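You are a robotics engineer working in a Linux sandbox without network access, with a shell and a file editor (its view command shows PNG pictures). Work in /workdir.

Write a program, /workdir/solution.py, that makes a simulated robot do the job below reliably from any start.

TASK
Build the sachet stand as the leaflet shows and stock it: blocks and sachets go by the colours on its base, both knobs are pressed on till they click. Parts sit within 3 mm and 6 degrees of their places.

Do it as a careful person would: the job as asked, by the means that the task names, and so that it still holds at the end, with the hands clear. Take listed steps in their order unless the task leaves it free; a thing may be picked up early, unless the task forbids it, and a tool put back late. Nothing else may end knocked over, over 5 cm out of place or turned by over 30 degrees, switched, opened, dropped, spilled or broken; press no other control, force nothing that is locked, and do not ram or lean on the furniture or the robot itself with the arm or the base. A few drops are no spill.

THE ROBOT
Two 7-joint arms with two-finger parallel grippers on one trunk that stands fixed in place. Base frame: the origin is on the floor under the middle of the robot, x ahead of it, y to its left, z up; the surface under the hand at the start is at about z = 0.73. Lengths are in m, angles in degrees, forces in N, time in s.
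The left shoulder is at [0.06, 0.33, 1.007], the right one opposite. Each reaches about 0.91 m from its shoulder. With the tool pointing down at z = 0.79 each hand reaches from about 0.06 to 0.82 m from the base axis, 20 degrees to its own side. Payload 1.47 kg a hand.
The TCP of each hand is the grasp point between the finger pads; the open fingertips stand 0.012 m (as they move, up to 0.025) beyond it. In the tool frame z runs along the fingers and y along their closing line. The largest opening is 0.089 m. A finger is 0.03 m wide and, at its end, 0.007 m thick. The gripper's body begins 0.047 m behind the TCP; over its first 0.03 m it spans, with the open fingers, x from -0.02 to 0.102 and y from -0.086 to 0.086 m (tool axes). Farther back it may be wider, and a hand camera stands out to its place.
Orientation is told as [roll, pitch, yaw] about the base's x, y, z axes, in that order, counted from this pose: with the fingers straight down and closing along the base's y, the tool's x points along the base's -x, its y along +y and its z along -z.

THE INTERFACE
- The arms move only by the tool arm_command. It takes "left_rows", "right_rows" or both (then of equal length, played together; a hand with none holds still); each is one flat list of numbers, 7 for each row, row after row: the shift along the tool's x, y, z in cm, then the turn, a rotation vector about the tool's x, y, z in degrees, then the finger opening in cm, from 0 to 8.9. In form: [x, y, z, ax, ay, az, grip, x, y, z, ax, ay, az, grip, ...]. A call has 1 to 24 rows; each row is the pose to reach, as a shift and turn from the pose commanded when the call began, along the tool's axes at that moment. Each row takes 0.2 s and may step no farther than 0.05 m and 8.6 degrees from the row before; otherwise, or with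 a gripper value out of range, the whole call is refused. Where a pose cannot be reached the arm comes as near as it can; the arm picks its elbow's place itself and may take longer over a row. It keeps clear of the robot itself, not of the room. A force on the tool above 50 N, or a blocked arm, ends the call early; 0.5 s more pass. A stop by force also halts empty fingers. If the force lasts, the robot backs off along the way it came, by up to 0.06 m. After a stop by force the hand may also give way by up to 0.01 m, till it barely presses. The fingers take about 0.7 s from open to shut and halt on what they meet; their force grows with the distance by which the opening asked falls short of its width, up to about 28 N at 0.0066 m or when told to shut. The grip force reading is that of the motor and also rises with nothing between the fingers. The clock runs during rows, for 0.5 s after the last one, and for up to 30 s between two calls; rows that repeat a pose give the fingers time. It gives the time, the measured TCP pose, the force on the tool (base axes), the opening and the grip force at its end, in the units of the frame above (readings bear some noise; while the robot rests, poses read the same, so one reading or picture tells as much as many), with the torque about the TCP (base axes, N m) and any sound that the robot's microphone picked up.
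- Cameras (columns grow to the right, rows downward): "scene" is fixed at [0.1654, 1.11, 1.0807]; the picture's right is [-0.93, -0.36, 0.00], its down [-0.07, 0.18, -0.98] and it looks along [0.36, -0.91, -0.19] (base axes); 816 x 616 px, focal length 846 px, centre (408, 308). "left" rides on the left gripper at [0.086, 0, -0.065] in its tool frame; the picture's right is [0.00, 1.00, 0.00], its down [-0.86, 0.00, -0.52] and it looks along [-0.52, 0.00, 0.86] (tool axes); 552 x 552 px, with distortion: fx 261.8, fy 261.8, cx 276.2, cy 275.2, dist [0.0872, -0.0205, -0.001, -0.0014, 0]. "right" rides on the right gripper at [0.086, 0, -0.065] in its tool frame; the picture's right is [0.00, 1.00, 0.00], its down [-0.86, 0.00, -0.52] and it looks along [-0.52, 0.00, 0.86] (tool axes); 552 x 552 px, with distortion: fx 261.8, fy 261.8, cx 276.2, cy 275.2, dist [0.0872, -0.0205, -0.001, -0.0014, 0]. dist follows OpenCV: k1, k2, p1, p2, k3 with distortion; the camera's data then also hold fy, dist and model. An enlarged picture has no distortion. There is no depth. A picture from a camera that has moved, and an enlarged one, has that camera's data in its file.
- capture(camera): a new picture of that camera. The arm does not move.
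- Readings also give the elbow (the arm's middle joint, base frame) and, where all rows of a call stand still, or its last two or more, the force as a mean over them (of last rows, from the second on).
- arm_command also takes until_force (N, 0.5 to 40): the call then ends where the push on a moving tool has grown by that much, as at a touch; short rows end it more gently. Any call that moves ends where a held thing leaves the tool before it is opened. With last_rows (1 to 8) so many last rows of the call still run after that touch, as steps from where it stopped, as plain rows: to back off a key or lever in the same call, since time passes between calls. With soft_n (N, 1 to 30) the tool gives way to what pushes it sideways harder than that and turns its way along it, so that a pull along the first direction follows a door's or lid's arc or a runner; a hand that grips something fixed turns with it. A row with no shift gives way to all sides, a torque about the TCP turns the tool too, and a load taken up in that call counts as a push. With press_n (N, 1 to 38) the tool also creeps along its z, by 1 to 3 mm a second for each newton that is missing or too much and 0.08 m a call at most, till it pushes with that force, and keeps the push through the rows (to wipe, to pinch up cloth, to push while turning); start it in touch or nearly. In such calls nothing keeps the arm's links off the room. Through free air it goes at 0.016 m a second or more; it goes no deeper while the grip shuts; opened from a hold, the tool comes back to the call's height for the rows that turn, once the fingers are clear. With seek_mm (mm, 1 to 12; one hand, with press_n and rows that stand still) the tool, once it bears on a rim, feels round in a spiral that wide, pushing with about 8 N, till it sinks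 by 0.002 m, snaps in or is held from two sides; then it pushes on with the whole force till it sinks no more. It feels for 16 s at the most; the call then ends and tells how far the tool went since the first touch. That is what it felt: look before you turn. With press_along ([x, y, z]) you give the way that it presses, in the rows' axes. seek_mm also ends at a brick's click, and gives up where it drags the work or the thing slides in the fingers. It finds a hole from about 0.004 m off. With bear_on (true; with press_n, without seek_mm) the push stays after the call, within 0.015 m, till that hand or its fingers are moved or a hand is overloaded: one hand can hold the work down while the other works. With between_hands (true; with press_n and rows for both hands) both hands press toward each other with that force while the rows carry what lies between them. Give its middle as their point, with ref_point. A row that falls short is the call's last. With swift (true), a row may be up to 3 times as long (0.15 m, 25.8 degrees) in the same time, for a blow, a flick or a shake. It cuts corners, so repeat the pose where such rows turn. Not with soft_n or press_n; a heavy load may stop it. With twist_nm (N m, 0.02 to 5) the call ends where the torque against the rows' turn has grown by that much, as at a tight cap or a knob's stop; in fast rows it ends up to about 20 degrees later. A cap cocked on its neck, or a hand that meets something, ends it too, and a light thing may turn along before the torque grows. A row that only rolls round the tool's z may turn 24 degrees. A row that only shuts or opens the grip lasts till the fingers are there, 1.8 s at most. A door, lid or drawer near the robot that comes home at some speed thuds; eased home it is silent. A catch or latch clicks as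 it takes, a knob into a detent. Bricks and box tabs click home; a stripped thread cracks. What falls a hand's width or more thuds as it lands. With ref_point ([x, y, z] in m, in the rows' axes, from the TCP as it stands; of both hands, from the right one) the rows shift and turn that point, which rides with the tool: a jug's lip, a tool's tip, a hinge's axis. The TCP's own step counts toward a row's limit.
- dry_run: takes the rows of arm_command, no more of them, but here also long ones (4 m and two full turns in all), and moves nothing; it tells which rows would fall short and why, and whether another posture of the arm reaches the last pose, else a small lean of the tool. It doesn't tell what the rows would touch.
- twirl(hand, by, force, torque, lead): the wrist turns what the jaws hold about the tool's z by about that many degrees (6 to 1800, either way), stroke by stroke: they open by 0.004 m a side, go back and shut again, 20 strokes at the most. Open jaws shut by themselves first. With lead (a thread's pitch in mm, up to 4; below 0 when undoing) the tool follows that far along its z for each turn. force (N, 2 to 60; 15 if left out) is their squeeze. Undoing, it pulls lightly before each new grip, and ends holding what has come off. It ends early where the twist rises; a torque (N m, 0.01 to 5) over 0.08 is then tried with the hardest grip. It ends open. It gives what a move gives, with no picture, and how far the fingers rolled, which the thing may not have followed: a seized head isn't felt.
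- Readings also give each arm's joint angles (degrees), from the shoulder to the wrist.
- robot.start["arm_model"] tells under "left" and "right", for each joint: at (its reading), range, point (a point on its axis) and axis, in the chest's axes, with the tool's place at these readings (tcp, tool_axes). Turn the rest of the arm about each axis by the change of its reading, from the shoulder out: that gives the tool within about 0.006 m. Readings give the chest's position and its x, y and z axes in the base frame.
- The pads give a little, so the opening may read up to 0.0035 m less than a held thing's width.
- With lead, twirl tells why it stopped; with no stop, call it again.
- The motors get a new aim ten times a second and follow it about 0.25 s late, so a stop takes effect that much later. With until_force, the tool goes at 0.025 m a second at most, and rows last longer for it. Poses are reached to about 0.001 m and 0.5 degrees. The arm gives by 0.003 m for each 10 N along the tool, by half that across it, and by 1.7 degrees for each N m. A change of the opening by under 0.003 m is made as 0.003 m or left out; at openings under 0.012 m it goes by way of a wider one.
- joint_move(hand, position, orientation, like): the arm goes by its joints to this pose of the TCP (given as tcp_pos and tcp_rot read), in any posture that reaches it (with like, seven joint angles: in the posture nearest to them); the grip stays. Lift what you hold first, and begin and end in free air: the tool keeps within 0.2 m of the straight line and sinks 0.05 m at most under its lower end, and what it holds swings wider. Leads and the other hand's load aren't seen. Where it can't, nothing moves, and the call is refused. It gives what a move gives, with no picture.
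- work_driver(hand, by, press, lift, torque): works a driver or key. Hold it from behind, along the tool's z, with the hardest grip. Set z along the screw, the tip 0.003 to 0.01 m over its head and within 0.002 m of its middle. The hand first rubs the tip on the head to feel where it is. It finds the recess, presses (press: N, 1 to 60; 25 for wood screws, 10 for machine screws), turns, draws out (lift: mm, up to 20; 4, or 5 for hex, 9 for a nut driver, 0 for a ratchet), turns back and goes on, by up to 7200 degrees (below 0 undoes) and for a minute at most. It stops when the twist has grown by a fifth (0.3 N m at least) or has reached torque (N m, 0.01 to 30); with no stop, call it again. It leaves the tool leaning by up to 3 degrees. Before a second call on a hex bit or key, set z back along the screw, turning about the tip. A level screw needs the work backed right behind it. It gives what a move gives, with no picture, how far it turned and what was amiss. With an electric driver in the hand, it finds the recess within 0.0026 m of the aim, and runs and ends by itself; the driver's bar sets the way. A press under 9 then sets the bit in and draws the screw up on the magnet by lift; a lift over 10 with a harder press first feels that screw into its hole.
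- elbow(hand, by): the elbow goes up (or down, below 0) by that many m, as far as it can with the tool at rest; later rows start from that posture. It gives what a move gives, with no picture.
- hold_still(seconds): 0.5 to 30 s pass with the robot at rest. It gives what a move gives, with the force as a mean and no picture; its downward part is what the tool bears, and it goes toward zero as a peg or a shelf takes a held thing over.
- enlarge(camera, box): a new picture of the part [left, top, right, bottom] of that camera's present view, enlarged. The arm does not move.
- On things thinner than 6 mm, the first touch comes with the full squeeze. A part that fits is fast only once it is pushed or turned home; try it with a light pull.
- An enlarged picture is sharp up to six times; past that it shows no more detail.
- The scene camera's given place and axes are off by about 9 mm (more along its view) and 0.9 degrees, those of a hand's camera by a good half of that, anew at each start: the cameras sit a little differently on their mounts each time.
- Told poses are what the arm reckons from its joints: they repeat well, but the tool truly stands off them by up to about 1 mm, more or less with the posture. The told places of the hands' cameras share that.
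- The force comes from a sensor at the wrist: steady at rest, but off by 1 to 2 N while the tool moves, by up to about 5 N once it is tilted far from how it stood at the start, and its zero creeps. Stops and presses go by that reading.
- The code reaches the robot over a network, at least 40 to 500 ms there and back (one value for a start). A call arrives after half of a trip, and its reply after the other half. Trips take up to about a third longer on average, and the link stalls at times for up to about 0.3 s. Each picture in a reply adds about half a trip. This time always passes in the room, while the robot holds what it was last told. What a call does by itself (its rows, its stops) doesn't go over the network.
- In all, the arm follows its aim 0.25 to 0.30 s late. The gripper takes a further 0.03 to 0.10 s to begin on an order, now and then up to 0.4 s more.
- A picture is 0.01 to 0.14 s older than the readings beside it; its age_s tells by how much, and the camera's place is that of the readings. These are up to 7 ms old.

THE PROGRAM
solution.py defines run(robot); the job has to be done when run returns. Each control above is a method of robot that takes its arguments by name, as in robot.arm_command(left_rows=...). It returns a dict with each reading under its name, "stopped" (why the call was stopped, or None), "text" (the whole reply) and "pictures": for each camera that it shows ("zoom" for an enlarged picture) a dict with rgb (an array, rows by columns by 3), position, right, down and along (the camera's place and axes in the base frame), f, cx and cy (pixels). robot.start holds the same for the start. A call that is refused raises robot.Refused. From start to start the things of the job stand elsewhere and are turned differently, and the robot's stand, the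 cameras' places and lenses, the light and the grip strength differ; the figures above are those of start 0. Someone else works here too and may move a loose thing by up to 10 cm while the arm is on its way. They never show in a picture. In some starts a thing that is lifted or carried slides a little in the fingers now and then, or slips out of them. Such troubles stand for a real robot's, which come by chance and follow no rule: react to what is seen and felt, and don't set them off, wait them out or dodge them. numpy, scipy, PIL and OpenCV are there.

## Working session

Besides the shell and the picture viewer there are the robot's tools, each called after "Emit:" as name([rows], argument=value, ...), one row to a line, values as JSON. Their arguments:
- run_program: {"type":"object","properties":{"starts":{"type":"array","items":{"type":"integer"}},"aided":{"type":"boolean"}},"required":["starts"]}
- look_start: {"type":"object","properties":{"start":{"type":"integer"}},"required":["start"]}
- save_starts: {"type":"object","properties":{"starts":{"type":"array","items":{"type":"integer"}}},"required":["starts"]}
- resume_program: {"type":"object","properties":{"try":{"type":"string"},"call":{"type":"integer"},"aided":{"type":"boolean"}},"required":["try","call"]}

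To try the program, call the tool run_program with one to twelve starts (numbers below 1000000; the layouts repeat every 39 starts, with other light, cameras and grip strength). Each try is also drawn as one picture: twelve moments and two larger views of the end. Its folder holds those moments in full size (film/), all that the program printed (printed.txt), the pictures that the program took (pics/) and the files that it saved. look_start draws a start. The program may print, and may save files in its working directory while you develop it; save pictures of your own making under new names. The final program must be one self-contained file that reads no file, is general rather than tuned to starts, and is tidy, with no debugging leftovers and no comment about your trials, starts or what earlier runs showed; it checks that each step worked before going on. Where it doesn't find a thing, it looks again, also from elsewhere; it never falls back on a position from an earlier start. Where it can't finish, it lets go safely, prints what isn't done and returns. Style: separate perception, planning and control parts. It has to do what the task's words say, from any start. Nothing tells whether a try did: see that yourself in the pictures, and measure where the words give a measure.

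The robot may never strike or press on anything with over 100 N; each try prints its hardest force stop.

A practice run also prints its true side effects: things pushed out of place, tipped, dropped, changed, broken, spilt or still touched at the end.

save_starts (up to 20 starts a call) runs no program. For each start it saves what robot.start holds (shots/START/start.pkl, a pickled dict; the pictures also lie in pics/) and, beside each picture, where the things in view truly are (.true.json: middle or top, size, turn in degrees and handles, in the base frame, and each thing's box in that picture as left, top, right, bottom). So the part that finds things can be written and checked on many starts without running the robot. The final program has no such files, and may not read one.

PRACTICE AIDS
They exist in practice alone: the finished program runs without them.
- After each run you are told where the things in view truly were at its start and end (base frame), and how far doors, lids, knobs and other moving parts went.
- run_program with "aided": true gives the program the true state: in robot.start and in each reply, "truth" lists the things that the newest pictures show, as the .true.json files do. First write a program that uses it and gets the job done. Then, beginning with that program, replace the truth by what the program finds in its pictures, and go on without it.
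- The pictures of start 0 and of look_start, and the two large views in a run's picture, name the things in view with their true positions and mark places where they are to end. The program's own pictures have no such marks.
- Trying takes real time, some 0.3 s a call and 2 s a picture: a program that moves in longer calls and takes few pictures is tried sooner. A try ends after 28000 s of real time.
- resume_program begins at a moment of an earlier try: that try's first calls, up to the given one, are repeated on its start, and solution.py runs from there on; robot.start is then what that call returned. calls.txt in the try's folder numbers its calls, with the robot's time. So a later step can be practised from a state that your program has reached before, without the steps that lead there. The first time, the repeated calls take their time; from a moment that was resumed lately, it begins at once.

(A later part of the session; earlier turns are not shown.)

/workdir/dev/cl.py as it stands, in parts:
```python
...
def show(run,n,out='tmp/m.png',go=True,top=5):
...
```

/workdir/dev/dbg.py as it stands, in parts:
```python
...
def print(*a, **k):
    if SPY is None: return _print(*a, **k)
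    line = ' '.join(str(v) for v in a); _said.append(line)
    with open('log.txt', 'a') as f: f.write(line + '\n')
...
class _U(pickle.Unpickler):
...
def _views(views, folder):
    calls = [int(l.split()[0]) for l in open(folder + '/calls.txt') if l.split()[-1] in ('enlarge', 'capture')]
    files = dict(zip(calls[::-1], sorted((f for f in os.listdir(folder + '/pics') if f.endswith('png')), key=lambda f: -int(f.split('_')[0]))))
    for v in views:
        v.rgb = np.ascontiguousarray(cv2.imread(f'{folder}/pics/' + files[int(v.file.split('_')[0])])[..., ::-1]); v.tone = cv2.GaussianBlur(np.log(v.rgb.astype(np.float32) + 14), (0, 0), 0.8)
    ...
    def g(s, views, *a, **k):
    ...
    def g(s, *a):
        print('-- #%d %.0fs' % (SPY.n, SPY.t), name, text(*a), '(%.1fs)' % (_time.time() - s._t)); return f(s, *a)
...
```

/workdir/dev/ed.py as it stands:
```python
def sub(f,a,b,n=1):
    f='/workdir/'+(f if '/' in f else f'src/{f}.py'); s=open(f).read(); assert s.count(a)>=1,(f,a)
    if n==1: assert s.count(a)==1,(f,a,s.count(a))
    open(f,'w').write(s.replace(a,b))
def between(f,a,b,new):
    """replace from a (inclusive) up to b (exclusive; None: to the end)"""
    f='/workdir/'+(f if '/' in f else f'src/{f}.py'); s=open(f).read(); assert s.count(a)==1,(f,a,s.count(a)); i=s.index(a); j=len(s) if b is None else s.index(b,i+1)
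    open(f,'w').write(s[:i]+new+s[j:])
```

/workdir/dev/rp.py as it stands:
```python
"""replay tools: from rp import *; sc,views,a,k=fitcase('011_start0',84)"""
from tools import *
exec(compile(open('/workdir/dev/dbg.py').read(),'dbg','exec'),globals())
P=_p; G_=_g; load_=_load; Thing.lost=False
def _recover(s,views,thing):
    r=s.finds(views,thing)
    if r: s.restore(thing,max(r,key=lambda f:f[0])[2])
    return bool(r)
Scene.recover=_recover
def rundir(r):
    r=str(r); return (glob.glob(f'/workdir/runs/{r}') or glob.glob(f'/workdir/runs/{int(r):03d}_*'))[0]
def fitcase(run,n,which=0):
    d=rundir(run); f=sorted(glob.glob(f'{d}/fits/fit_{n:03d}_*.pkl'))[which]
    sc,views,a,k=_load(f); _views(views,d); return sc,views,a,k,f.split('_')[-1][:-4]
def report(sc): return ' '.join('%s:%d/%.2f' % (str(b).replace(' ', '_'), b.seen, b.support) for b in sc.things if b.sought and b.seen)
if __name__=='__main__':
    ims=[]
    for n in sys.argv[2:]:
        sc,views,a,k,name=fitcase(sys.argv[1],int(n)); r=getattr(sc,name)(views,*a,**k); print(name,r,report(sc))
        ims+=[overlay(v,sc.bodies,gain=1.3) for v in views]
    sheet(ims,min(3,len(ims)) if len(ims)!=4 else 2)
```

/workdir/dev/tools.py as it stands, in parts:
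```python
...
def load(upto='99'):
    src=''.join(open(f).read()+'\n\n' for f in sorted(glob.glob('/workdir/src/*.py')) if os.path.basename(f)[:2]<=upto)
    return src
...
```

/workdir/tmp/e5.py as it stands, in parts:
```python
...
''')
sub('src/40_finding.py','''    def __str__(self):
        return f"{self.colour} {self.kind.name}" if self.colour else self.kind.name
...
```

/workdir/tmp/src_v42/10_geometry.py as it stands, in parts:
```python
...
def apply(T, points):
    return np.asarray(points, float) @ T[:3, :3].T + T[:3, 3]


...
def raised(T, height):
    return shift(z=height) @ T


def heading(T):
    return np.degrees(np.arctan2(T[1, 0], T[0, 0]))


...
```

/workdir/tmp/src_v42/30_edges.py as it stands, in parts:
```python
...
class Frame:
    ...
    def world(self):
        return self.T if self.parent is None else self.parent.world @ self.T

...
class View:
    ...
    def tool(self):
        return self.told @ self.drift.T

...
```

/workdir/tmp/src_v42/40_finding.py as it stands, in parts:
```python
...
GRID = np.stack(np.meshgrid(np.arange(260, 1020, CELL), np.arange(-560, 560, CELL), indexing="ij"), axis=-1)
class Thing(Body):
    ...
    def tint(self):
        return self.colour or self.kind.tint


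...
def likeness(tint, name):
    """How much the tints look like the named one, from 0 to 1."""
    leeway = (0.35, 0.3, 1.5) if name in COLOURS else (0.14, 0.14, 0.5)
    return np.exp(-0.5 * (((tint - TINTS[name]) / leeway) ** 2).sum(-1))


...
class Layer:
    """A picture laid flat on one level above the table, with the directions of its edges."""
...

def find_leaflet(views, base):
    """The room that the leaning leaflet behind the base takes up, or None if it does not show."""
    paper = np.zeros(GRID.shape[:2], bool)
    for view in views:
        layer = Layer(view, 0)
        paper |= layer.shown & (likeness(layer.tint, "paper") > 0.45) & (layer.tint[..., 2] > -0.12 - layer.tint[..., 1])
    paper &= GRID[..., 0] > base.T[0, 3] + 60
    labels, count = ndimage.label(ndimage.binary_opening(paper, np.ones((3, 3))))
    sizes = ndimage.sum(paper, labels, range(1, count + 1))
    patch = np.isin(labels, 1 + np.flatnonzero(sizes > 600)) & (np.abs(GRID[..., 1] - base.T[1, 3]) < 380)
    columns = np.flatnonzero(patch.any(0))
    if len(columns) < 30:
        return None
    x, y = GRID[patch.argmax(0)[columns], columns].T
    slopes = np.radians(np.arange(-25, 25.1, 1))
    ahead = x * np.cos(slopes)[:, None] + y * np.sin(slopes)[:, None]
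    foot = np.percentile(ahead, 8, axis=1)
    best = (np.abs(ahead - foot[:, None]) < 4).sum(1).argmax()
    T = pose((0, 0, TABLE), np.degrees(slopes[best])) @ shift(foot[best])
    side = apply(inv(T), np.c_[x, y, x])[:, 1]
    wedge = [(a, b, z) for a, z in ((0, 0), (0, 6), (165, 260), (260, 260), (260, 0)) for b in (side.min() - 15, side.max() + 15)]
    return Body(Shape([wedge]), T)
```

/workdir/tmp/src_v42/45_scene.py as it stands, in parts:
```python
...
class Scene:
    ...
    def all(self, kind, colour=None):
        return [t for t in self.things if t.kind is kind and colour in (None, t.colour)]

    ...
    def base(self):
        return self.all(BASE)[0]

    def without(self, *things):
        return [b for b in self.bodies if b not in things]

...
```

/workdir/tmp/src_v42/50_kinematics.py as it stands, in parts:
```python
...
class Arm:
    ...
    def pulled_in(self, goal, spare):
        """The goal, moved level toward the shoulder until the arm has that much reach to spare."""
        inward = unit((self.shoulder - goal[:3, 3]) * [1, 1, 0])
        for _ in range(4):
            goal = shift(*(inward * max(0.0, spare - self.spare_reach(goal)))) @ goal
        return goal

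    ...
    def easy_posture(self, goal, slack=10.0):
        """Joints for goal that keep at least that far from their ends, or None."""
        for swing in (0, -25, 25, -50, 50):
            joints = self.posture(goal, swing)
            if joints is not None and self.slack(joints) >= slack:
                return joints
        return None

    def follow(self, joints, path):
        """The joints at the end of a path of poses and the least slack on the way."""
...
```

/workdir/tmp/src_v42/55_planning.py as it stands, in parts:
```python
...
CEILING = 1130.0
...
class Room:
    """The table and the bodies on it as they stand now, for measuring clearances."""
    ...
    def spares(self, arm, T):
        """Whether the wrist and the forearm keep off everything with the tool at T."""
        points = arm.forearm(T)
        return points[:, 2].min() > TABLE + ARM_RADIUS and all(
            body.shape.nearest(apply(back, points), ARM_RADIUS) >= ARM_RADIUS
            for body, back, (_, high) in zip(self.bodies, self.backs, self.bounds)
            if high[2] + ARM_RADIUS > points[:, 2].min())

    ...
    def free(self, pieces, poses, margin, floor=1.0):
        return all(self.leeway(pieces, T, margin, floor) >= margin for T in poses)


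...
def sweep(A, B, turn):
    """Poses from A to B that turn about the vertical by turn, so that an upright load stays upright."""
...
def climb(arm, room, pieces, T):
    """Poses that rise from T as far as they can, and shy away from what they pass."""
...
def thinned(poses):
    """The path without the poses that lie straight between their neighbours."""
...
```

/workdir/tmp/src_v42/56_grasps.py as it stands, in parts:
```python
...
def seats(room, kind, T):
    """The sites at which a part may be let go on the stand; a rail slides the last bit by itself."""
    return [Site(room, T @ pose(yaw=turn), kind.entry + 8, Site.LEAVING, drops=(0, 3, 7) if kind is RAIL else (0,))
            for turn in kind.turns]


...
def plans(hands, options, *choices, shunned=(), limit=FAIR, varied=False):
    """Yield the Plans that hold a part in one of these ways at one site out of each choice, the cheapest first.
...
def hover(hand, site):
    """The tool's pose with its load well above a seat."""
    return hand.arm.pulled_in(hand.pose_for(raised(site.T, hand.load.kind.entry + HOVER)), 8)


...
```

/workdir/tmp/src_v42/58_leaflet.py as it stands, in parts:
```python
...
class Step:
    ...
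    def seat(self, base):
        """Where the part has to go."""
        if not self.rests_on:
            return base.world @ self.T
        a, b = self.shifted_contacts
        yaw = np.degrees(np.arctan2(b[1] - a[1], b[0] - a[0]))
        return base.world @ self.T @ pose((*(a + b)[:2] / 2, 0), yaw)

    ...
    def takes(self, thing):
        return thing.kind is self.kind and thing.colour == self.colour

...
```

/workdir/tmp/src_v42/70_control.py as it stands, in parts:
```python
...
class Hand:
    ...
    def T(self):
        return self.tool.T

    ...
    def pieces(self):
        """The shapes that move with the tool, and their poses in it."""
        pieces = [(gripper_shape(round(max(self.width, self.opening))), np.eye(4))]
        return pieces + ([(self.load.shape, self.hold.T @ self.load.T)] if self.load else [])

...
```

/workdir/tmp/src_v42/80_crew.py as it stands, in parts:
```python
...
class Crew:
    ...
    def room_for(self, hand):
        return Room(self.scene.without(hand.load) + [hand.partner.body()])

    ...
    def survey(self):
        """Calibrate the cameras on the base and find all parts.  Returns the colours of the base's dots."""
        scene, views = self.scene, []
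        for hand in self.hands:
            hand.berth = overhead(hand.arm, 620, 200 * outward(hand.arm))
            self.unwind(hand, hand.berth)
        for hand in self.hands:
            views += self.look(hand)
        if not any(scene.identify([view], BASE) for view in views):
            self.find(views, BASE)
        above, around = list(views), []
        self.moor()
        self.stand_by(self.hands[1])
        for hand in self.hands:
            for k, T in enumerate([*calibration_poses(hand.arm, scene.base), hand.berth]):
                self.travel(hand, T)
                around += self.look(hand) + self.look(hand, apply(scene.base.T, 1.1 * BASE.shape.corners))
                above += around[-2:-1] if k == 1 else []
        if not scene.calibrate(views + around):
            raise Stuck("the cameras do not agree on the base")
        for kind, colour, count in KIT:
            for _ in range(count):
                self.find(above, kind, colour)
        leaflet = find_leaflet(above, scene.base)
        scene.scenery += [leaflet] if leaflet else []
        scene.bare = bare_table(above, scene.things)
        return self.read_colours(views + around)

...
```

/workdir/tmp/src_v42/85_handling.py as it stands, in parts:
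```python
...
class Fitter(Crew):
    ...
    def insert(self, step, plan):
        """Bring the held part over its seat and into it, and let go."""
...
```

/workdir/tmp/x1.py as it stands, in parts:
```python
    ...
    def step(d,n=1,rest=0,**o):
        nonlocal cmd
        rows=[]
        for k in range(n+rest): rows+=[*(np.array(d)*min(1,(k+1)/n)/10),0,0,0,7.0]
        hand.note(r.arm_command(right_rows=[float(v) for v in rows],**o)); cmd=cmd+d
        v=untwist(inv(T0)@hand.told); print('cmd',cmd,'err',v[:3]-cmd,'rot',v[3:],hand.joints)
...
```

```bash
cd /workdir; grep -B0 -h "left the tool" runs/0[2-4]*/log.txt | cut -c1-90 | head -50; grep -l "floor" runs/*/printed.txt 2>/dev/null | head
```

```text
   #84 182s r [564.7 -90.2 841. ] F [-0.7, 0.0, -0.6] w 0.0 STOP 6 (right hand): the held 
--
<run_path>.Trouble: the right arm did not get there (stopped in row 6 (right hand): the he
--
   #249 417s l [ 525.2  268.1 1010.6] F [-0.2, 0.1, -0.3] w 0.0 STOP 5 (left hand): the he
--
<run_path>.Trouble: the left arm did not get there (stopped in row 5 (left hand): the held
--
   #139 216s r [ 504.  -133.5  751.7] F [-0.2, -0.4, 1.1] w 0.0592 STOP 2 (right hand): th
--
   #143 221s r [ 504.2 -133.3  791.4] F [-0.5, 0.1, -0.3] w 0.054 STOP 2 (right hand): the
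--
   #309 607s l [515.2 265.  916.5] F [-0.6, -0.3, 0.6] w 0.0 STOP 5 (left hand): the held 
--
   #526 1027s r [ 381.1 -204.  1050. ] F [0.3, 0.7, 0.0] w 0.0212 STOP 1 (left hand): the 
the right arm did not get there (stopped in row 1 (left hand): the held thing left the too
--
   #227 372s r [ 580.1 -236.7  854.7] F [0.5, -0.8, 0.3] w 0.0 STOP 8 (right hand): the he
--
   #383 744s l [437.2 130.1 788.1] F [0.3, 0.4, 0.0] w 0.0 STOP 7 (left hand): the held th
--
   #426 774s l [495.1 234.7 908.2] F [-0.4, -0.4, -0.3] w 0.0 STOP 4 (left hand): the held
--
   #157 337s r [ 676.1 -184.3  942.8] F [-0.1, 0.1, -0.4] w 0.0 STOP 16 (right hand): the 
--
   #416 768s r [543.6 -18.4 790. ] F [-0.3, 0.6, 0.2] w 0.0 STOP 7 (right hand): the held 
--
   #436 768s l [ 614.5  169.3 1011.9] F [-0.6, -0.2, -0.2] w 0.0 STOP 10 (left hand): the 
--
   #436 768s l [ 614.6  168.9 1012.5] F [-0.5, 0.4, 0.0] w 0.0 STOP 10 (left hand): the he
--
   #283 493s l [605.4 158.2 999.2] F [0.8, 0.1, 0.2] w 0.0 STOP 5 (left hand): the held th
--
   #377 726s l [662.7  -9.8 932.8] F [0.0, -0.1, -0.6] w 0.0 STOP 10 (left hand): the held
--
   #427 760s r [ 756.4 -102.6  947.6] F [-0.9, -0.1, -0.9] w 0.0 STOP 11 (right hand): the
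--
   #179 370s r [ 656.5 -121.3  939.7] F [0.5, 0.3, 0.2] w 0.0 STOP 12 (right hand): the he
--
   #413 760s l [569.8 383.7 977.6] F [-0.8, -0.2, -1.4] w 0.0 STOP 6 (left hand): the held
--
   #557 1011s l [722.9 247.9 902.2] F [-0.9, -0.4, 0.0] w 0.0 STOP 4 (left hand): the held
--
   #185 344s r [ 614.4 -157.9  942.5] F [0.3, 0.1, 1.0] w 0.0 STOP 14 (right hand): the he
--
   #489 875s l [627.7 261.2 845.2] F [-0.9, 0.2, 0.6] w 0.0 STOP 11 (left hand): the held 
--
   #260 445s l [541.5 168.  999.4] F [0.5, 0.3, -0.9] w 0.0 STOP 8 (left hand): the held t
--
   #294 476s l [577.2 243.4 978.1] F [-0.1, 0.1, -0.1] w 0.0 STOP 5 (left hand): the held 
```

```bash
cd /workdir; cat > tmp/e.py <<'E'
import sys; sys.path.insert(0,'/workdir/dev')
from ed import *
sub('40_finding','''def find_leaflet(views, base):
    """The room that the leaning leaflet behind the base takes up, or None if it does not show."""
    paper = np.zeros(GRID.shape[:2], bool)
    for view in views:
        layer = Layer(view, 0)
        paper |= layer.shown & (likeness(layer.tint, "paper") > 0.45) & (layer.tint[..., 2] > -0.12 - layer.tint[..., 1])
    paper &= GRID[..., 0] > base.T[0, 3] + 60
''','''def find_leaflet(views, base, things):
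    """The room that the leaning leaflet behind the things takes up, or None if it does not show.

    Glare on the table looks like paper too, but not from all sides.
    """
    paper, wood = np.zeros((2, *GRID.shape[:2]), bool)
    for view in views:
        layer = Layer(view, 0)
        pale = (likeness(layer.tint, "paper") > 0.45) & (layer.tint[..., 2] > -0.12 - layer.tint[..., 1])
        paper |= layer.shown & pale
        wood |= layer.wood & ~pale
    paper &= ~wood & (GRID[..., 0] > base.T[0, 3] + 110)
    for low, high in Room(things).bounds:
        paper &= (GRID[..., 0] > high[0]) | (GRID[..., 1] < low[1] - 20) | (GRID[..., 1] > high[1] + 20)
''')
sub('80_crew','find_leaflet(above, scene.base)','find_leaflet(above, scene.base, scene.things)')
E
./py tmp/e.py; cat > tmp/a.py <<'E'
import sys; sys.path.insert(0,'/workdir/dev')
from rp import *
import glob
for r in sorted(glob.glob('/workdir/runs/0[34]*_start*')):
    f=sorted(glob.glob(r+'/state_*.pkl')); g=sorted(glob.glob(r+'/fits/fit_*_identify.pkl'))
    if not f or len(g)<2 or not os.path.isdir(r+'/pics'): continue
    try:
        b=load_(f[0]); sc,views,a,k=load_(g[1]); _views(views,r)
    except Exception as e: print(r,e); continue
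    s=b.scene.scenery[0]; n=find_leaflet(views,b.scene.base,b.scene.things)
    F=lambda s:'%4.0f %3.0f [%4.0f %4.0f]'%(np.hypot(*s.world[:2,3]),heading(s.world),s.shape.low[1],s.shape.high[1])
    print(r[-11:], '%2d'%(int(r.split('start')[-1])%39), F(s),'->',n and F(n), 'w %.0f'%(n.shape.high[1]-n.shape.low[1]))
E
./py tmp/a.py 2>&1 | cut -c1-200
```

```text
/workdir/runs/031_start26 name '_views' is not defined
/workdir/runs/031_start27 name '_views' is not defined
/workdir/runs/031_start28 name '_views' is not defined
/workdir/runs/031_start29 name '_views' is not defined
/workdir/runs/031_start30 name '_views' is not defined
/workdir/runs/031_start31 name '_views' is not defined
/workdir/runs/031_start32 name '_views' is not defined
/workdir/runs/031_start33 name '_views' is not defined
/workdir/runs/031_start34 name '_views' is not defined
/workdir/runs/031_start35 name '_views' is not defined
/workdir/runs/031_start36 name '_views' is not defined
/workdir/runs/031_start37 name '_views' is not defined
/workdir/runs/032_start38 name '_views' is not defined
/workdir/runs/032_start39 name '_views' is not defined
/workdir/runs/032_start40 name '_views' is not defined
/workdir/runs/032_start41 name '_views' is not defined
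/workdir/runs/032_start42 name '_views' is not defined
/workdir/runs/032_start43 name '_views' is not defined
/workdir/runs/032_start44 name '_views' is not defined
/workdir/runs/032_start45 name '_views' is not defined
/workdir/runs/032_start46 name '_views' is not defined
/workdir/runs/032_start49 name '_views' is not defined
/workdir/runs/032_start50 name '_views' is not defined
/workdir/runs/032_start52 name '_views' is not defined
/workdir/runs/039_start47 name '_views' is not defined
/workdir/runs/039_start48 name '_views' is not defined
/workdir/runs/039_start51 name '_views' is not defined
/workdir/runs/039_start53 name '_views' is not defined
/workdir/runs/039_start54 name '_views' is not defined
/workdir/runs/039_start55 name '_views' is not defined
/workdir/runs/039_start56 name '_views' is not defined
/workdir/runs/039_start57 name '_views' is not defined
/workdir/runs/039_start58 name '_views' is not defined
/workdir/runs/039_start59 name '_views' is not defined
/workdir/runs/039_start60 name '_views' is not defined
/workdir/runs/039_start61 name '_views' is not defined
/workdir/runs/043_start62 name '_views' is not defined
/workdir/runs/043_start63 name '_views' is not defined
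/workdir/runs/043_start64 name '_views' is not defined
/workdir/runs/043_start65 name '_views' is not defined
/workdir/runs/043_start66 name '_views' is not defined
/workdir/runs/043_start67 name '_views' is not defined
/workdir/runs/043_start68 name '_views' is not defined
/workdir/runs/043_start69 name '_views' is not defined
/workdir/runs/043_start70 name '_views' is not defined
/workdir/runs/043_start71 name '_views' is not defined
/workdir/runs/043_start72 name '_views' is not defined
/workdir/runs/043_start73 name '_views' is not defined
```

```bash
cd /workdir; sed -i 's/^import glob$/import glob, rp/; s/_views(views,r)/rp._views(views,r)/' tmp/a.py; ./py tmp/a.py 2>&1 | cut -c1-200
```

```text
031_start26 26  900   8 [-449  163] ->  902   8 [-325  128] w 453
031_start27 27  866  -1 [-235  317] ->  868  -1 [-198  260] w 459
031_start28 28  870   6 [-362  159] ->  871   6 [-350  106] w 456
031_start29 29  783   4 [-404  169] ->  782   5 [-421   83] w 504
031_start30 30  782  -7 [-334  285] ->  784  -7 [-334  201] w 535
031_start31 31  787  -2 [-265  257] ->  789  -2 [-238  229] w 467
031_start32 32  845   2 [-376  194] ->  846   2 [-376  113] w 488
031_start33 33  809   6 [-329  222] ->  811   6 [-283  185] w 468
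031_start34 34  800  -3 [-435  195] ->  801  -3 [-435   93] w 529
031_start35 35  868  -1 [-328  222] ->  870  -1 [-328  154] w 482
031_start36 36  716   8 [-416  128] ->  721   8 [-409   84] w 493
031_start37 37  781   7 [-336  321] ->  782   7 [-214  321] w 535
032_start38 38  889   4 [-422   96] ->  890   4 [-420   84] w 504
032_start39  0  815  -1 [-184  346] ->  818   0 [-157  329] w 486
032_start40  1  887   6 [-452   95] ->  889   6 [-429   39] w 468
032_start41  2  919  -3 [-378  152] ->  919  -3 [-378  152] w 529
032_start42  3  738  -6 [-339  283] ->  741  -5 [-356  182] w 538
032_start43  4  792   0 [-271  255] ->  794   0 [-235  231] w 466
032_start44  5  966  -4 [-225  250] ->  966  -4 [-218  237] w 456
032_start45  6  797   5 [-302  199] ->  799   5 [-294  159] w 453
032_start46  7  834  -6 [-126  410] ->  836  -6 [ -66  413] w 480
032_start49 10  915  -2 [-264  236] ->  915  -2 [-264  236] w 500
032_start50 11  834  -1 [-198  405] ->  835  -1 [-103  384] w 487
032_start52 13  886  -3 [-221  343] ->  886  -4 [-150  330] w 480
039_start47  8  771  -1 [-216  355] ->  775  -1 [-149  355] w 504
039_start48  9  831   4 [-528  106] ->  831   4 [-490   23] w 513
039_start51 12  843   4 [-300  244] ->  844   4 [-238  232] w 471
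039_start53 14  729   1 [-254  390] ->  730   0 [-129  407] w 536
039_start54 15  806   4 [-568   46] ->  807   4 [-568  -35] w 533
039_start55 16  804  -2 [-430  210] ->  808  -2 [-430  110] w 539
039_start56 17  800  -8 [-128  358] ->  808  -7 [-109  344] w 453
039_start57 18  841   4 [-290  213] ->  843   4 [-287  163] w 450
039_start58 19  855  -5 [-247  301] ->  855  -5 [-225  245] w 469
039_start59 20  741   4 [-339  188] ->  743   4 [-339  146] w 485
039_start60 21  891   1 [-395  138] ->  891   1 [-392  131] w 524
039_start61 22  804  -6 [-270  265] ->  805  -6 [-270  229] w 500
043_start62 23  850   1 [-178  391] ->  850   1 [-108  391] w 499
043_start63 24  767   4 [-243  428] ->  769   3 [ -96  445] w 541
043_start64 25  785   2 [-300  234] ->  786   2 [-261  204] w 465
043_start65 26  901   8 [-350  169] ->  904   8 [-326  125] w 451
043_start66 27  865  -1 [-247  308] ->  868  -1 [-198  256] w 455
043_start67 28  869   6 [-367  160] ->  870   6 [-345  106] w 452
043_start68 29  781   4 [-400  169] ->  784   4 [-400  103] w 503
043_start69 30  784  -7 [-334  241] ->  785  -8 [-318  218] w 536
043_start70 31  608   8 [-402  106] ->  791  -2 [-246  229] w 475
043_start71 32  846   2 [-374  188] ->  847   2 [-374  115] w 489
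043_start72 33  810   5 [-305  243] ->  811   5 [-269  198] w 467
043_start73 34  795  -3 [-435  195] ->  797  -3 [-435  140] w 576
```

```bash
cd /workdir; cat src/56_grasps.py | sed -n 1,250p
```

```text
# ----------------------------------------------------------------------------
# Planning, part 3: how to hold a part, and how to pass it from hand to hand.
# ----------------------------------------------------------------------------

FAIR, LAST_RESORT = 14.0, 40.0
MEETING_PLACES = ((430, 0, 1030), (480, 0, 1100))


class Grasp:
    """A way to hold a part: the tool's pose in the part's frame, and what speaks against it."""

    def __init__(self, kind, T, width, bite, cost=0.0, style=None):
        self.kind, self.T, self.width, self.bite, self.cost, self.style = kind, T, width, bite, cost, style

    def possible(self):
        """Whether the part fits under the gripper's body, between its links and between its open pads."""
        part = Room([Body(self.kind.shape, np.eye(4))])
        return all(part.clearance(gripper_shape(self.width + 8, pads), self.T, least) >= least
                   for pads, least in ((False, 5.9), (True, 1.5)))

    @property
    def pinch(self):
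        """The frame, in the tool's, about which the part turns if it slips."""
        return shift(z=fingertip(self.width) - min(self.bite, 16) / 2)

    @property
    def shut(self):
        """The opening to ask for: a sachet's edges bear only a light squeeze."""
        return self.width - 4 if self.kind is SACHET and self.width > 10 else 0

    def backed_off(self, by):
        return self.T @ shift(z=-by)

    def opened(self, by):
        return min(self.width + by, FULLY_OPEN)


def pinched_section(shape, middle, axis, width, plane):
    """The points, in the plane midway between the pads, at which the pads would both bear."""
    reach = np.ceil(shape.radius) + 30
    cells = middle + np.mgrid[-reach:reach, -reach:reach].reshape(2, -1).T @ plane
    cells = cells[((cells > shape.low - 0.1) & (cells < shape.high + 0.1)).all(1)]
    inner = width / 2 - 1 if width > 10 else 0
    return cells[np.all([(shape.distance(cells + side * inner * axis) < 0.05)
                         & (shape.distance(cells + side * (width / 2 + 1.5) * axis) > 0) for side in (1, -1)], axis=0)]


def blind(kind, T):
    """Whether the hand's camera sees neither end of a rail that is held at T."""
    x = apply(inv(T), kind.shape.corners)[:, 0]
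    return kind is RAIL and x.min() < -50 and x.max() > 105


@functools.lru_cache(maxsize=None)
def grasps(kind):
    shape, found = kind.shape, []
    for axis, width, asides, bites, *height in kind.grips:
        axis = np.array(axis)
        top = np.array(ACROSS) if axis[2] else UP
        side = np.cross(top, axis)
        section = pinched_section(shape, np.array([0, 0, *(height or shape.middle[2:])]), axis, width, [side, top])
        centre = section.mean(0)
        angles = range(0, 360, 15) if axis[2] else [*range(-60, 65, 5), *range(75, 300, 15)]
        for angle, aside in itertools.product(np.radians(angles), {sign * a for a in asides for sign in (1, -1)}):
            z = np.sin(angle) * side - np.cos(angle) * top
            x = np.cross(axis, z)
            strip = section[np.abs((section - centre) @ x - aside) < 15] - centre
            for bite in bites if len(strip) else ():
                tip = (strip @ z).min() + bite
                held = strip[(strip @ z < tip) & (strip @ z > tip - 40)]
                cost = 250 / len(held) + abs(held.mean(0) @ side) / 25 + 3 / bite
                for sign in (1, -1) if abs(held.mean(0) @ x - aside) < 11.5 else ():
                    T = shift(*(centre + aside * x + (tip - fingertip(width)) * z))
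                    T[:3, :3] = np.c_[sign * x, sign * axis, z]
                    style = (width, bite, aside, round(angle / 0.5))
                    found.append(Grasp(kind, T, width, bite, cost + 1.5 * blind(kind, T), style))
    return found


def skewed(grasp, angle):
    """The grasp tipped about one fingertip, so that the other reaches deeper."""
    tip = shift(0, -np.copysign(grasp.width / 2, angle), fingertip(grasp.width))
    return Grasp(grasp.kind, grasp.T @ tip @ pose(roll=angle) @ inv(tip), grasp.width, grasp.bite, grasp.cost + abs(angle) / 10)


def makeshift_grasps(kind):
    """All grasps, and some that take a leaning part askew or barely reach it."""
    edgewise = [g for g in grasps(kind) if g.width > 10 and g.bite < 10]
    return (grasps(kind) + [skewed(g, angle) for g in edgewise for angle in (-20, -10, 10, 20)]
            + [Grasp(kind, g.backed_off(2), g.width, g.bite - 2, g.cost + 3) for g in edgewise if g.bite < 4])


def touches(thing):
    """Ways to hold the shut fingertips just over the middle of a lying part, as Grasps of no width."""
    top = np.r_[thing.middle[:2], thing.corners[:, 2].max() + 4]
    tools = [tool_pose((0, 0, 0), yaw, pitch) for yaw in range(0, 360, 15) for pitch in range(-45, 46, 15)]
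    return [Grasp(thing.kind, inv(thing.world) @ shift(*(top - lowest_tip(T))) @ T, 0, 0) for T in tools]


def strain(spare):
    """The cost of working with so little reach to spare."""
    return np.where(spare < 5, np.inf, (np.clip(70 - spare, 0, None) / 30) ** 2 + 25 / np.maximum(spare, 5))


class Site:
    """A pose at which a part is to be taken or let go, and which it leaves or reaches by rise, straight up or down."""

    TAKING = ((18, 0.0), (11, 0.4), (7, 1.5))
    LEAVING = ((12, 0.0), (7, 0.2))
    TOUCHING = ((0, 0.0),)

    def __init__(self, room, T, rise, openings, cost=0.0, drops=(0,)):
        self.room, self.T, self.rise, self.openings, self.cost, self.drops = room, T, rise, openings, cost, drops
        self.fingers, self.arms = functools.cache(self.fingers), functools.cache(self.arms)

    def estimate(self, hand, tools):
        """The cost of the tilt and of the stretch, for each of the tool's poses in the part's frame."""
        spare = np.minimum(*(hand.arm.spare_reach(raised(self.T, up) @ tools) for up in (0, self.rise)))
        tilt = np.degrees(np.arccos(np.clip(-(self.T @ tools)[..., 2, 2], -1, 1)))
        return np.where(tilt < 63, self.cost + (tilt / 31) ** 2 + strain(spare), np.inf)

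    def squeeze(self, opening, poses):
        """The cost of passing close by the things around."""
        least = 6.0
        for T in poses:
            least = self.room.leeway([(gripper_shape(opening), np.eye(4))], T, least, 0.7)
            if least < 0.4:
                return np.inf
        return ((6 - least) / 4) ** 2

    def fingers(self, grasp):
        """The cost of finding room for the fingers, their best opening, and how far above the site they let go."""
        for drop in self.drops if grasp.possible else ():
            T = raised(self.T, drop)
            shut = self.squeeze(grasp.width, [raised(T, up) @ grasp.T for up in np.linspace(0, self.rise, 4)])
            way = [T @ grasp.backed_off(by) for by in np.linspace(0, grasp.bite + 12, 4)]
            best = (np.inf, 0)
            for extra, cost in self.openings if np.isfinite(shut) else ():
                if best[0] > max(cost, shut):
                    best = min(best, (cost + max(shut, self.squeeze(grasp.opened(extra), way)), grasp.opened(extra)))
            if np.isfinite(best[0]):
                return best[0] + drop / 8, best[1], drop
        return np.inf, None, 0

    def arms(self, hand, grasp):
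        """The cost of coming near the joints' ends; infinite where the arm cannot do it."""
        arm, T = hand.arm, self.T @ grasp.T
        partner = Room([Body(gripper_shape(FULLY_OPEN), hand.partner.berth)])
        if partner.clearance(gripper_shape(FULLY_OPEN), raised(T, 80), 40) < 40 or not self.room.spares(arm, T):
            return np.inf
        joints = arm.easy_posture(T)
        if joints is None or arm.follow(joints, [raised(T, self.rise)])[1] < 6:
            return np.inf
        return max(0.0, abs(joints[6]) - 110) / 40


def taken_at(thing):
    """The pose in which the closing fingers leave a part: one that leans in its rack is set upright."""
    return thing.world if thing.parent is None else upright(thing.world, thing.shape.high[2] - 15)


def lift_for(kind):
    return max(20.0, kind.entry + 4)


def sources(room, thing):
    """The sites at which the thing may be taken; a sachet may be tipped a little in its slot."""
    tips = (0, -3, 3) if thing.kind is SACHET and thing.parent else (0,)
    return [Site(room, taken_at(thing) @ shift(z=26) @ pose(roll=tip) @ shift(z=-26), lift_for(thing.kind), Site.TAKING,
                 2.0 * bool(tip)) for tip in tips]


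def seats(room, kind, T):
    """The sites at which a part may be let go on the stand; a rail slides the last bit by itself."""
    return [Site(room, T @ pose(yaw=turn), kind.entry + 8, Site.LEAVING, drops=(0, 3, 7) if kind is RAIL else (0,))
            for turn in kind.turns]


class Plan:
    """How one hand holds a part, and the sites at which it takes it or lets it go."""

    def __init__(self, hand, grasp, sites, cost):
        self.hand, self.grasp, self.sites, self.cost = hand, grasp, sites, cost


def plans(hands, options, *choices, shunned=(), limit=FAIR, varied=False):
    """Yield the Plans that hold a part in one of these ways at one site out of each choice, the cheapest first.

    The hands and orientations in shunned cost more; with varied, each hand comes with each style of grasp only once.
    """
    tools, queue, styles = np.array([g.T for g in options]), [], set()
    for hand in hands:
        own = np.array([g.cost for g in options])
        for T in (T for other, T in shunned if other is hand):
            own += 1.5 * (np.einsum("nij,ij->n", tools[:, :3, :3], T[:3, :3]) > 2.9)
        estimates = {site: site.estimate(hand, tools) for choice in choices for site in choice}
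        for sites in itertools.product(*choices):
            total = own + sum(estimates[site] for site in sites)
            queue += [(total[k], hand, options[k], sites) for k in np.flatnonzero(total < limit)]
    queue = [(cost, 0, k, *rest) for k, (cost, *rest) in enumerate(queue)]
    heapq.heapify(queue)
    while queue:
        cost, stage, k, hand, grasp, sites = heapq.heappop(queue)
        if varied and (hand, grasp.style) in styles:
            continue
        if stage == 2 * len(sites):
            styles.add((hand, grasp.style))
            yield Plan(hand, grasp, sites, cost)
            continue
        site = sites[stage % len(sites)]
        cost += site.fingers(grasp)[0] if stage < len(sites) else site.arms(hand, grasp)
        if cost < limit:
            heapq.heappush(queue, (cost, stage + 1, k, hand, grasp, sites))


def slides(scene, room, thing):
    """The poses to which a part on the table can slide without pushing anything, the roomiest and nearest first."""
    pieces, found = [(thing.shape, np.eye(4))], []
    least = room.leeway(pieces, thing.world, 3.0, -5.0) - 1
    for length, yaw in itertools.product((15, 30, 60, 100), range(0, 360, 30)):
        path = line(thing.world, pose(yaw=yaw) @ shift(length) @ pose(yaw=-yaw) @ thing.world, 5)
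        if room.free(pieces, path, least, -5.0) and scene.over_bare_table(apply(path[-1], thing.shape.corners)):
            found.append((length / 10 + path[-1][0, 3] / 20 - room.leeway(pieces, path[-1], 25.0, -5.0), path[-1]))
    return [T for _, T in sorted(found, key=lambda f: f[0])]


def drag_plan(scene, hands, thing):
    """A Plan to slide a part that no fingers can get around to where they can, or None."""
    room = Room(scene.without(thing))

    def can_take(T):
        return next(plans(hands, grasps(thing.kind), [Site(room, T, lift_for(thing.kind), Site.TAKING)]), None)

    if thing.parent or thing.corners[:, 2].min() > TABLE + 3 or can_take(thing.world):
        return None
    ends = [Site(room, T, 20, Site.TOUCHING) for T in itertools.islice(filter(can_take, slides(scene, room, thing)[:12]), 3)]
    return next(plans(hands, touches(thing), [Site(room, thing.world, 20, Site.TOUCHING)], ends, limit=LAST_RESORT), None)


def elbow_room(given, taken):
    """How far the grippers keep apart, up to 8, while one hand comes and takes a part and the other goes."""
    least = 8.0
    for still, moving in ((given, taken), (taken, given)):
        other = Room([Body(gripper_shape(still.width), still.T)])
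        for opening, by in [(moving.width, 0), *((moving.opened(14), by) for by in (0, 15, 40))]:
            least = other.clearance(gripper_shape(opening), moving.backed_off(by), least) if least > 0 else least
    return least
```

```bash
cd /workdir; sed -n 250,340p src/56_grasps.py; cat > tmp/a.py <<'E'
import sys; sys.path.insert(0,'/workdir/dev')
from rp import *
import glob, rp, collections
def route2(arm, room, pieces, start, joints, goal):
    R = goal[:3, :3] @ start[:3, :3].T
    turn = np.degrees(np.arctan2(R[1, 0] - R[0, 1], R[0, 0] + R[1, 1]))
    climbs = [climb(arm, room, pieces, T) for T in (start, goal)]
    for margin, way in itertools.product((14, 7), (turn, turn - np.copysign(360, turn))):
        for level in np.arange(min(start[2, 3], goal[2, 3]), CEILING + 20, 12.0):
            up, down = (poses[:1 + sum(T[2, 3] < level for T in poses[1:])] for poses in climbs)
            across = [arm.pulled_in(T, 25) for T in sweep(up[-1], down[-1], way)[:-1]]
            probes = across[len(across) // 2:] + across[:len(across) // 2] + [up[-1], down[-1]]
            probes = [raised(T,-margin*0.6) for T in probes]+probes
            if room.free(pieces, probes, margin, 2 * margin) and all(room.spares(arm, T) for T in across):
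                path = thinned(up)[1:] + across + thinned(down[::-1])
                if arm.follow(joints, path)[1] > 4:
                    return path
                break
H=collections.defaultdict(list)
for r in sorted(glob.glob('/workdir/runs/043_start*'))[1:7]:
    for f in sorted(glob.glob(r+'/state_*.pkl')):
        b=load_(f); hand=next((h for h in b.hands if h.load),None)
        if not hand: continue
        k=next(i for i,s in enumerate(b.steps) if not s.done); step=b.steps[k]
        if not step.takes(hand.load): continue
        call=int(f[-7:-4])
        for h in b.hands:
            h.readings={h.side+'_grip_width':h.taken.width/1000 if h.load else .088}
            h.readings[h.side+'_joint angles']=h.arm.easy_posture(h.T,0) if h.arm.easy_posture(h.T,0) is not None else np.zeros(7)
        hand.partner.tool.T=hand.partner.berth
        room=Room(b.scene.without(hand.load))
        p=next(plans([hand],[hand.grasp],seats(room,step.kind,step.seat(b.scene.base)),limit=14),None)
        if not p: continue
        out=[]
        for rt in (route,route2):
            path=rt(hand.arm,b.room_for(hand),hand.pieces,hand.T,hand.joints,hover(hand,p.sites[0]))
            out.append(max(apply(T@hand.pieces[1][1],hand.load.shape.corners)[:,2].min() for T in path)-730 if path else np.nan)
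        H[k,step.kind.name].append(out)
for k in sorted(H): print(k, np.array(H[k]).T.round().tolist())
E
./py tmp/a.py 2>&1 | cut -c1-200
```

```text
def takers(given, options):
    """Yield the options that leave the two grippers room, each with the cost of their closeness."""
    other, back = gripper_shape(given.width), inv(given.T)
    for start in range(0, len(options), 200):
        batch = options[start:start + 200]
        corners = np.array([apply(back @ g.T, np.resize(gripper_shape(g.width).corners, (96, 3))) for g in batch])
        apart = other.distances(corners.reshape(-1, 3), 2.0).reshape(len(batch), -1).min(1) >= 1.9
        for taken in itertools.compress(batch, apart):
            if taken.possible and (room := elbow_room(given, taken)) >= 1.9:
                yield taken, (8 - room) ** 2 / 12


def meetings(room, giver, given, taken):
    """Yield poses of the part in mid-air at which both hands can hold it, each from its own side."""
    holds = {giver: given, giver.partner: taken}
    left, right = (holds[hand].T for hand in sorted(holds, key=lambda hand: -hand.arm.shoulder[1]))
    y = unit(apply(left, -200 * UP) - apply(right, -200 * UP))
    ahead = left[:3, 2] + right[:3, 2] + 0.01 * left[:3, 0] + 0.003 * left[:3, 1]
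    x = unit(ahead - (ahead @ y) * y)
    between = shift(*(left[:3, 3] + right[:3, 3]) / 2)
    between[:3, :3] = np.c_[x, y, np.cross(x, y)]
    pitches = (60, 30, 90, 0) + ((120, -30, 150, -60, 180, -90, 210, -120) if np.linalg.norm(ahead) < 0.7 else ())
    for place, pitch in itertools.product(MEETING_PLACES, pitches):
        T = pose(place, pitch=pitch) @ inv(between)
        pieces = [(given.kind.shape, np.eye(4)), *((gripper_shape(g.width), g.T) for g in holds.values())]
        if room.free(pieces, [T], 40) and all(
                room.spares(hand.arm, T @ g.T) and hand.arm.easy_posture(T @ g.backed_off(by), 15) is not None
                for hand, g in holds.items() for by in (0, g.bite + 50)):
            yield T


class Passing:
    """Plans how a part gets to one of the goals by way of the other hand."""

    def __init__(self, room, hands, kind, goals):
        self.room, self.goals = room, goals
        self.any = sorted(grasps(kind), key=lambda g: g.cost)
        own, tools = np.array([g.cost for g in self.any]), np.array([g.T for g in self.any])
        costs = {hand: own + np.min([site.estimate(hand, tools) for site in goals], axis=0) for hand in hands}
        self.final = {hand: [self.any[k] for k in np.argsort(cost) if cost[k] < FAIR] for hand, cost in costs.items()}

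    def offers(self, giver, given, twice):
        """Yield (cost, the other hand's grasp, the meeting place); with twice that hand has to give the part back."""
        taker = giver.partner
        for taken, cost in itertools.islice(takers(given, self.any if twice else self.final[taker]), 8 if twice else 150):
            if twice:
                onward = next((taken.cost + back[0] for back in self.offers(taker, taken, False)), None)
            else:
                onward = next((plan.cost for plan in plans([taker], [taken], self.goals)), None)
            for T in itertools.islice(meetings(self.room, giver, given, taken), onward is not None):
                yield cost + onward, taken, T

    def best(self, holds):
        """The best of the Plans to begin with, the other hand's grasp and the meeting place; or None."""
        holds = list(itertools.islice(holds, 150))
        for twice, count in ((False, 150), (True, 20)):
            least, best = np.inf, None
            for hold in holds[:count]:
                for cost, taken, T in itertools.islice(self.offers(hold.hand, hold.grasp, twice), 5 * (hold.cost + 1 < least)):
                    if hold.cost + cost < least:
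                        least, best = hold.cost + cost, (hold, taken, T)
            if best:
                return best
        return None


def hover(hand, site):
    """The tool's pose with its load well above a seat."""
    return hand.arm.pulled_in(hand.pose_for(raised(site.T, hand.load.kind.entry + HOVER)), 8)


def resting_poses(scene, hand):
    """Yield tool poses that hold the load just over bare table, where it cannot topple off; the roomiest first."""
    thing, room = hand.load, Room(scene.without(hand.load))
    held = inv(hand.T) @ thing.world
    places = scene.free_places(thing, 45, (scene.base.middle[0] - 40, 120 * outward(hand.arm)), 20)
    for margin, place, turn in itertools.product((45, 15), places, range(0, 360, 45)):
        T = tool_pose((0, 0, 0), heading(hand.T @ TOOL_DOWN) + turn)
        corners = apply(T @ held, thing.shape.corners)
        low, high = corners.min(0), corners.max(0)
        T = place @ shift(*-(low + high)[:2] / 2, 10 - low[2]) @ T
        fall = (high[2] - low[2] + 30) * (T @ held)[:2, 1]
        toppled = [shift(*share * fall) @ T @ held for share in (-1, -0.5, 0, 0.5, 1)]
        if (all(scene.over_bare_table(apply(X, thing.shape.corners)) for X in toppled)
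                and room.free(hand.pieces, [T], margin) and hand.arm.easy_posture(T) is not None
                and (margin < 45 or room.free([(thing.shape, np.eye(4))], toppled[1:4], 15))):
            yield T
(0, 'block') [[137.0, 65.0, 65.0, 65.0, 65.0, 113.0], [65.0, 53.0, 53.0, 53.0, 53.0, 53.0]]
(1, 'block') [[113.0, 89.0, 89.0, 89.0, 137.0, 89.0], [77.0, 77.0, 77.0, 77.0, 77.0, 89.0]]
(2, 'block') [[89.0, 89.0, 89.0, 89.0, 89.0, 89.0], [77.0, 77.0, 77.0, 77.0, 77.0, 77.0]]
(3, 'sachet') [[132.0, 132.0, 132.0, 108.0, 132.0, 132.0], [120.0, 120.0, 120.0, 72.0, 120.0, 120.0]]
(4, 'sachet') [[132.0, 132.0, 132.0, 132.0, 132.0, 132.0], [132.0, 120.0, 132.0, 132.0, 120.0, 132.0]]
(5, 'sachet') [[132.0, 132.0, 132.0, 132.0, 132.0, 132.0], [132.0, 132.0, 132.0, 132.0, 132.0, 132.0]]
(6, 'sachet') [[132.0, 132.0, 132.0, 132.0, 132.0, 132.0], [132.0, 132.0, 132.0, 132.0, 132.0, 132.0]]
(7, 'sachet') [[132.0, 132.0, 132.0, 132.0, 132.0, 132.0], [132.0, 132.0, 132.0, 132.0, 132.0, 132.0]]
(8, 'sachet') [[132.0, 132.0, 132.0, 132.0, 132.0, 132.0], [132.0, 132.0, 132.0, 132.0, 132.0, 132.0]]
(9, 'end board') [[137.0, 137.0, 137.0, 137.0, 137.0, 137.0], [125.0, 125.0, 125.0, 125.0, 125.0, 125.0]]
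(10, 'end board') [[113.0, 137.0, 113.0, 137.0, 113.0, 113.0], [89.0, 89.0, 77.0, 89.0, 89.0, 89.0]]
(11, 'side rail') [[199.0, 199.0, 208.0, 199.0, 199.0, 199.0, 199.0], [199.0, 199.0, 207.0, 199.0, 175.0, 175.0, 199.0]]
(12, 'side rail') [[199.0, 222.0, 199.0, 199.0, 199.0, 199.0, 199.0], [199.0, 222.0, 199.0, 199.0, 199.0, 199.0, 199.0]]
(13, 'top bar') [[193.0, 193.0, 193.0, 193.0, 193.0, 193.0], [193.0, 193.0, 193.0, 193.0, 193.0, 193.0]]
(14, 'knob') [[193.0, 205.0, 193.0, 193.0, 205.0, 205.0], [193.0, 193.0, 193.0, 193.0, 193.0, 193.0]]
(15, 'knob') [[193.0, 193.0, 205.0, 193.0, 193.0, 193.0], [193.0, 193.0, 193.0, 193.0, 193.0, 193.0]]
(16, 'sign') [[214.0, 214.0, 214.0, 214.0, 214.0, 214.0], [214.0, 214.0, 214.0, 214.0, 214.0, 214.0]]
```

```bash
cd /workdir; awk 'length>120 {print FILENAME":"FNR": "length}' src/*.py | wc -l; awk 'length>120 {print FILENAME":"FNR": "$0}' src/*.py | cut -c5-
```

```text
26
10_geometry.py:119:     """A rigid part: convex solids, which hide and collide; edges, which show in pictures; strokes of print, which may."""
10_geometry.py:138:         return (points @ self.planes[..., :3].reshape(-1, 3).T).reshape(-1, *self.planes.shape[:2]) + self.planes[..., 3]
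10_geometry.py:201:         forward = points[facing] + rays[facing] * ((self.high[1] - np.abs(points[facing, 1])) / steepness[facing])[:, None]
20_kit.py:107: PLATE_RACK = Kind("rack of boards", slab(132.3, 72, 15, [(0, 57, 126.3, 3.6), (0, 19, 126.3, 3.6), (-68.2, -19, 31, 3.6),
20_kit.py:128:             [((np.cos(a), np.sin(a), 0.0), 26, (0, 4, 8, 11, 16), (8, 11, 14, 17)) for a in np.radians(range(0, 180, 30))],
40_finding.py:149:     wedge = [(a, b, z) for a, z in ((0, 0), (0, 6), (165, 260), (260, 260), (260, 0)) for b in (side.min() - 15, side.max() + 15)]
42_search.py:18:     hits = [painted(view, thing.tint)[tuple(view.project(inner[view.shows(inner, others)]).astype(int).T[::-1])] for view in views]
42_search.py:72:         ways = np.stack([np.cross(rays, planes), rays], axis=1)[ray].transpose(0, 2, 1) @ [np.cos(SLANTS), np.sin(SLANTS)]
42_search.py:79:             height = np.minimum(height, body.shape.distances(apply(inv(body.world), points), 2.0 * roughness) / roughness)
42_search.py:145:             tries = shift(*shape.middle) @ np.array([np.eye(4), *map(twist, nudges)]) @ shift(*-shape.middle) @ backs[:, None]
56_grasps.py:84:     return Grasp(grasp.kind, grasp.T @ tip @ pose(roll=angle) @ inv(tip), grasp.width, grasp.bite, grasp.cost + abs(angle) / 10)
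56_grasps.py:237:     ends = [Site(room, T, 20, Site.TOUCHING) for T in itertools.islice(filter(can_take, slides(scene, room, thing)[:12]), 3)]
56_grasps.py:238:     return next(plans(hands, touches(thing), [Site(room, thing.world, 20, Site.TOUCHING)], ends, limit=LAST_RESORT), None)
56_grasps.py:295:         for taken, cost in itertools.islice(takers(given, self.any if twice else self.final[taker]), 8 if twice else 150):
56_grasps.py:309:                 for cost, taken, T in itertools.islice(self.offers(hold.hand, hold.grasp, twice), 5 * (hold.cost + 1 < least)):
58_leaflet.py:44:         """Whether the thing sits in this step's place; a knob may still wait for its press, a sachet lean in its slot."""
58_leaflet.py:58:         """For each fresh look, the offsets at which to feel for the opening; a sachet turns in the fingers if it is rubbed."""
58_leaflet.py:97:         options = (arm.pulled_in(target @ pose(yaw=side, pitch=tilt) @ pose(yaw=spin - side) @ raised(above, higher), 25)
80_crew.py:6: KIT = [(PLATE_RACK, None, 1), (SACHET_RACK, None, 1), *((BLOCK, c, 1) for c in COLOURS), (BAR, None, 1), (KNOB, None, 2)]
80_crew.py:26:         if easy is not None and (path is None or not hand.load and np.abs(hand.arm.follow(hand.joints, path)[0] - easy).max() > 60):
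80_crew.py:123:         if not any(self.scene.identify(some, kind, colour) for some in itertools.chain([views], self.lookouts((620, 0)))):
85_handling.py:134:         """Draw each end board that leans upright, by its tenon in a slot of the held bar.  Tells whether one did lean."""
85_handling.py:137:         leaning = [(due, tenon) for due, tenon in zip(step.contacts, step.shifted_contacts) if abs(tenon[0] - due[0]) > 2]
85_handling.py:170:         """Whether the part has gone down with the hand; one that bears on a tenon may give way in the fingers instead."""
90_task.py:54:             holds = plans(self.hands, grasps(step.kind), sources(room, thing), shunned=self.tried, limit=LAST_RESORT, varied=True)
90_task.py:64:         for things, way in itertools.product(([t for t in loose if t.parent is None], [t for t in loose if t.parent]), ways):
```

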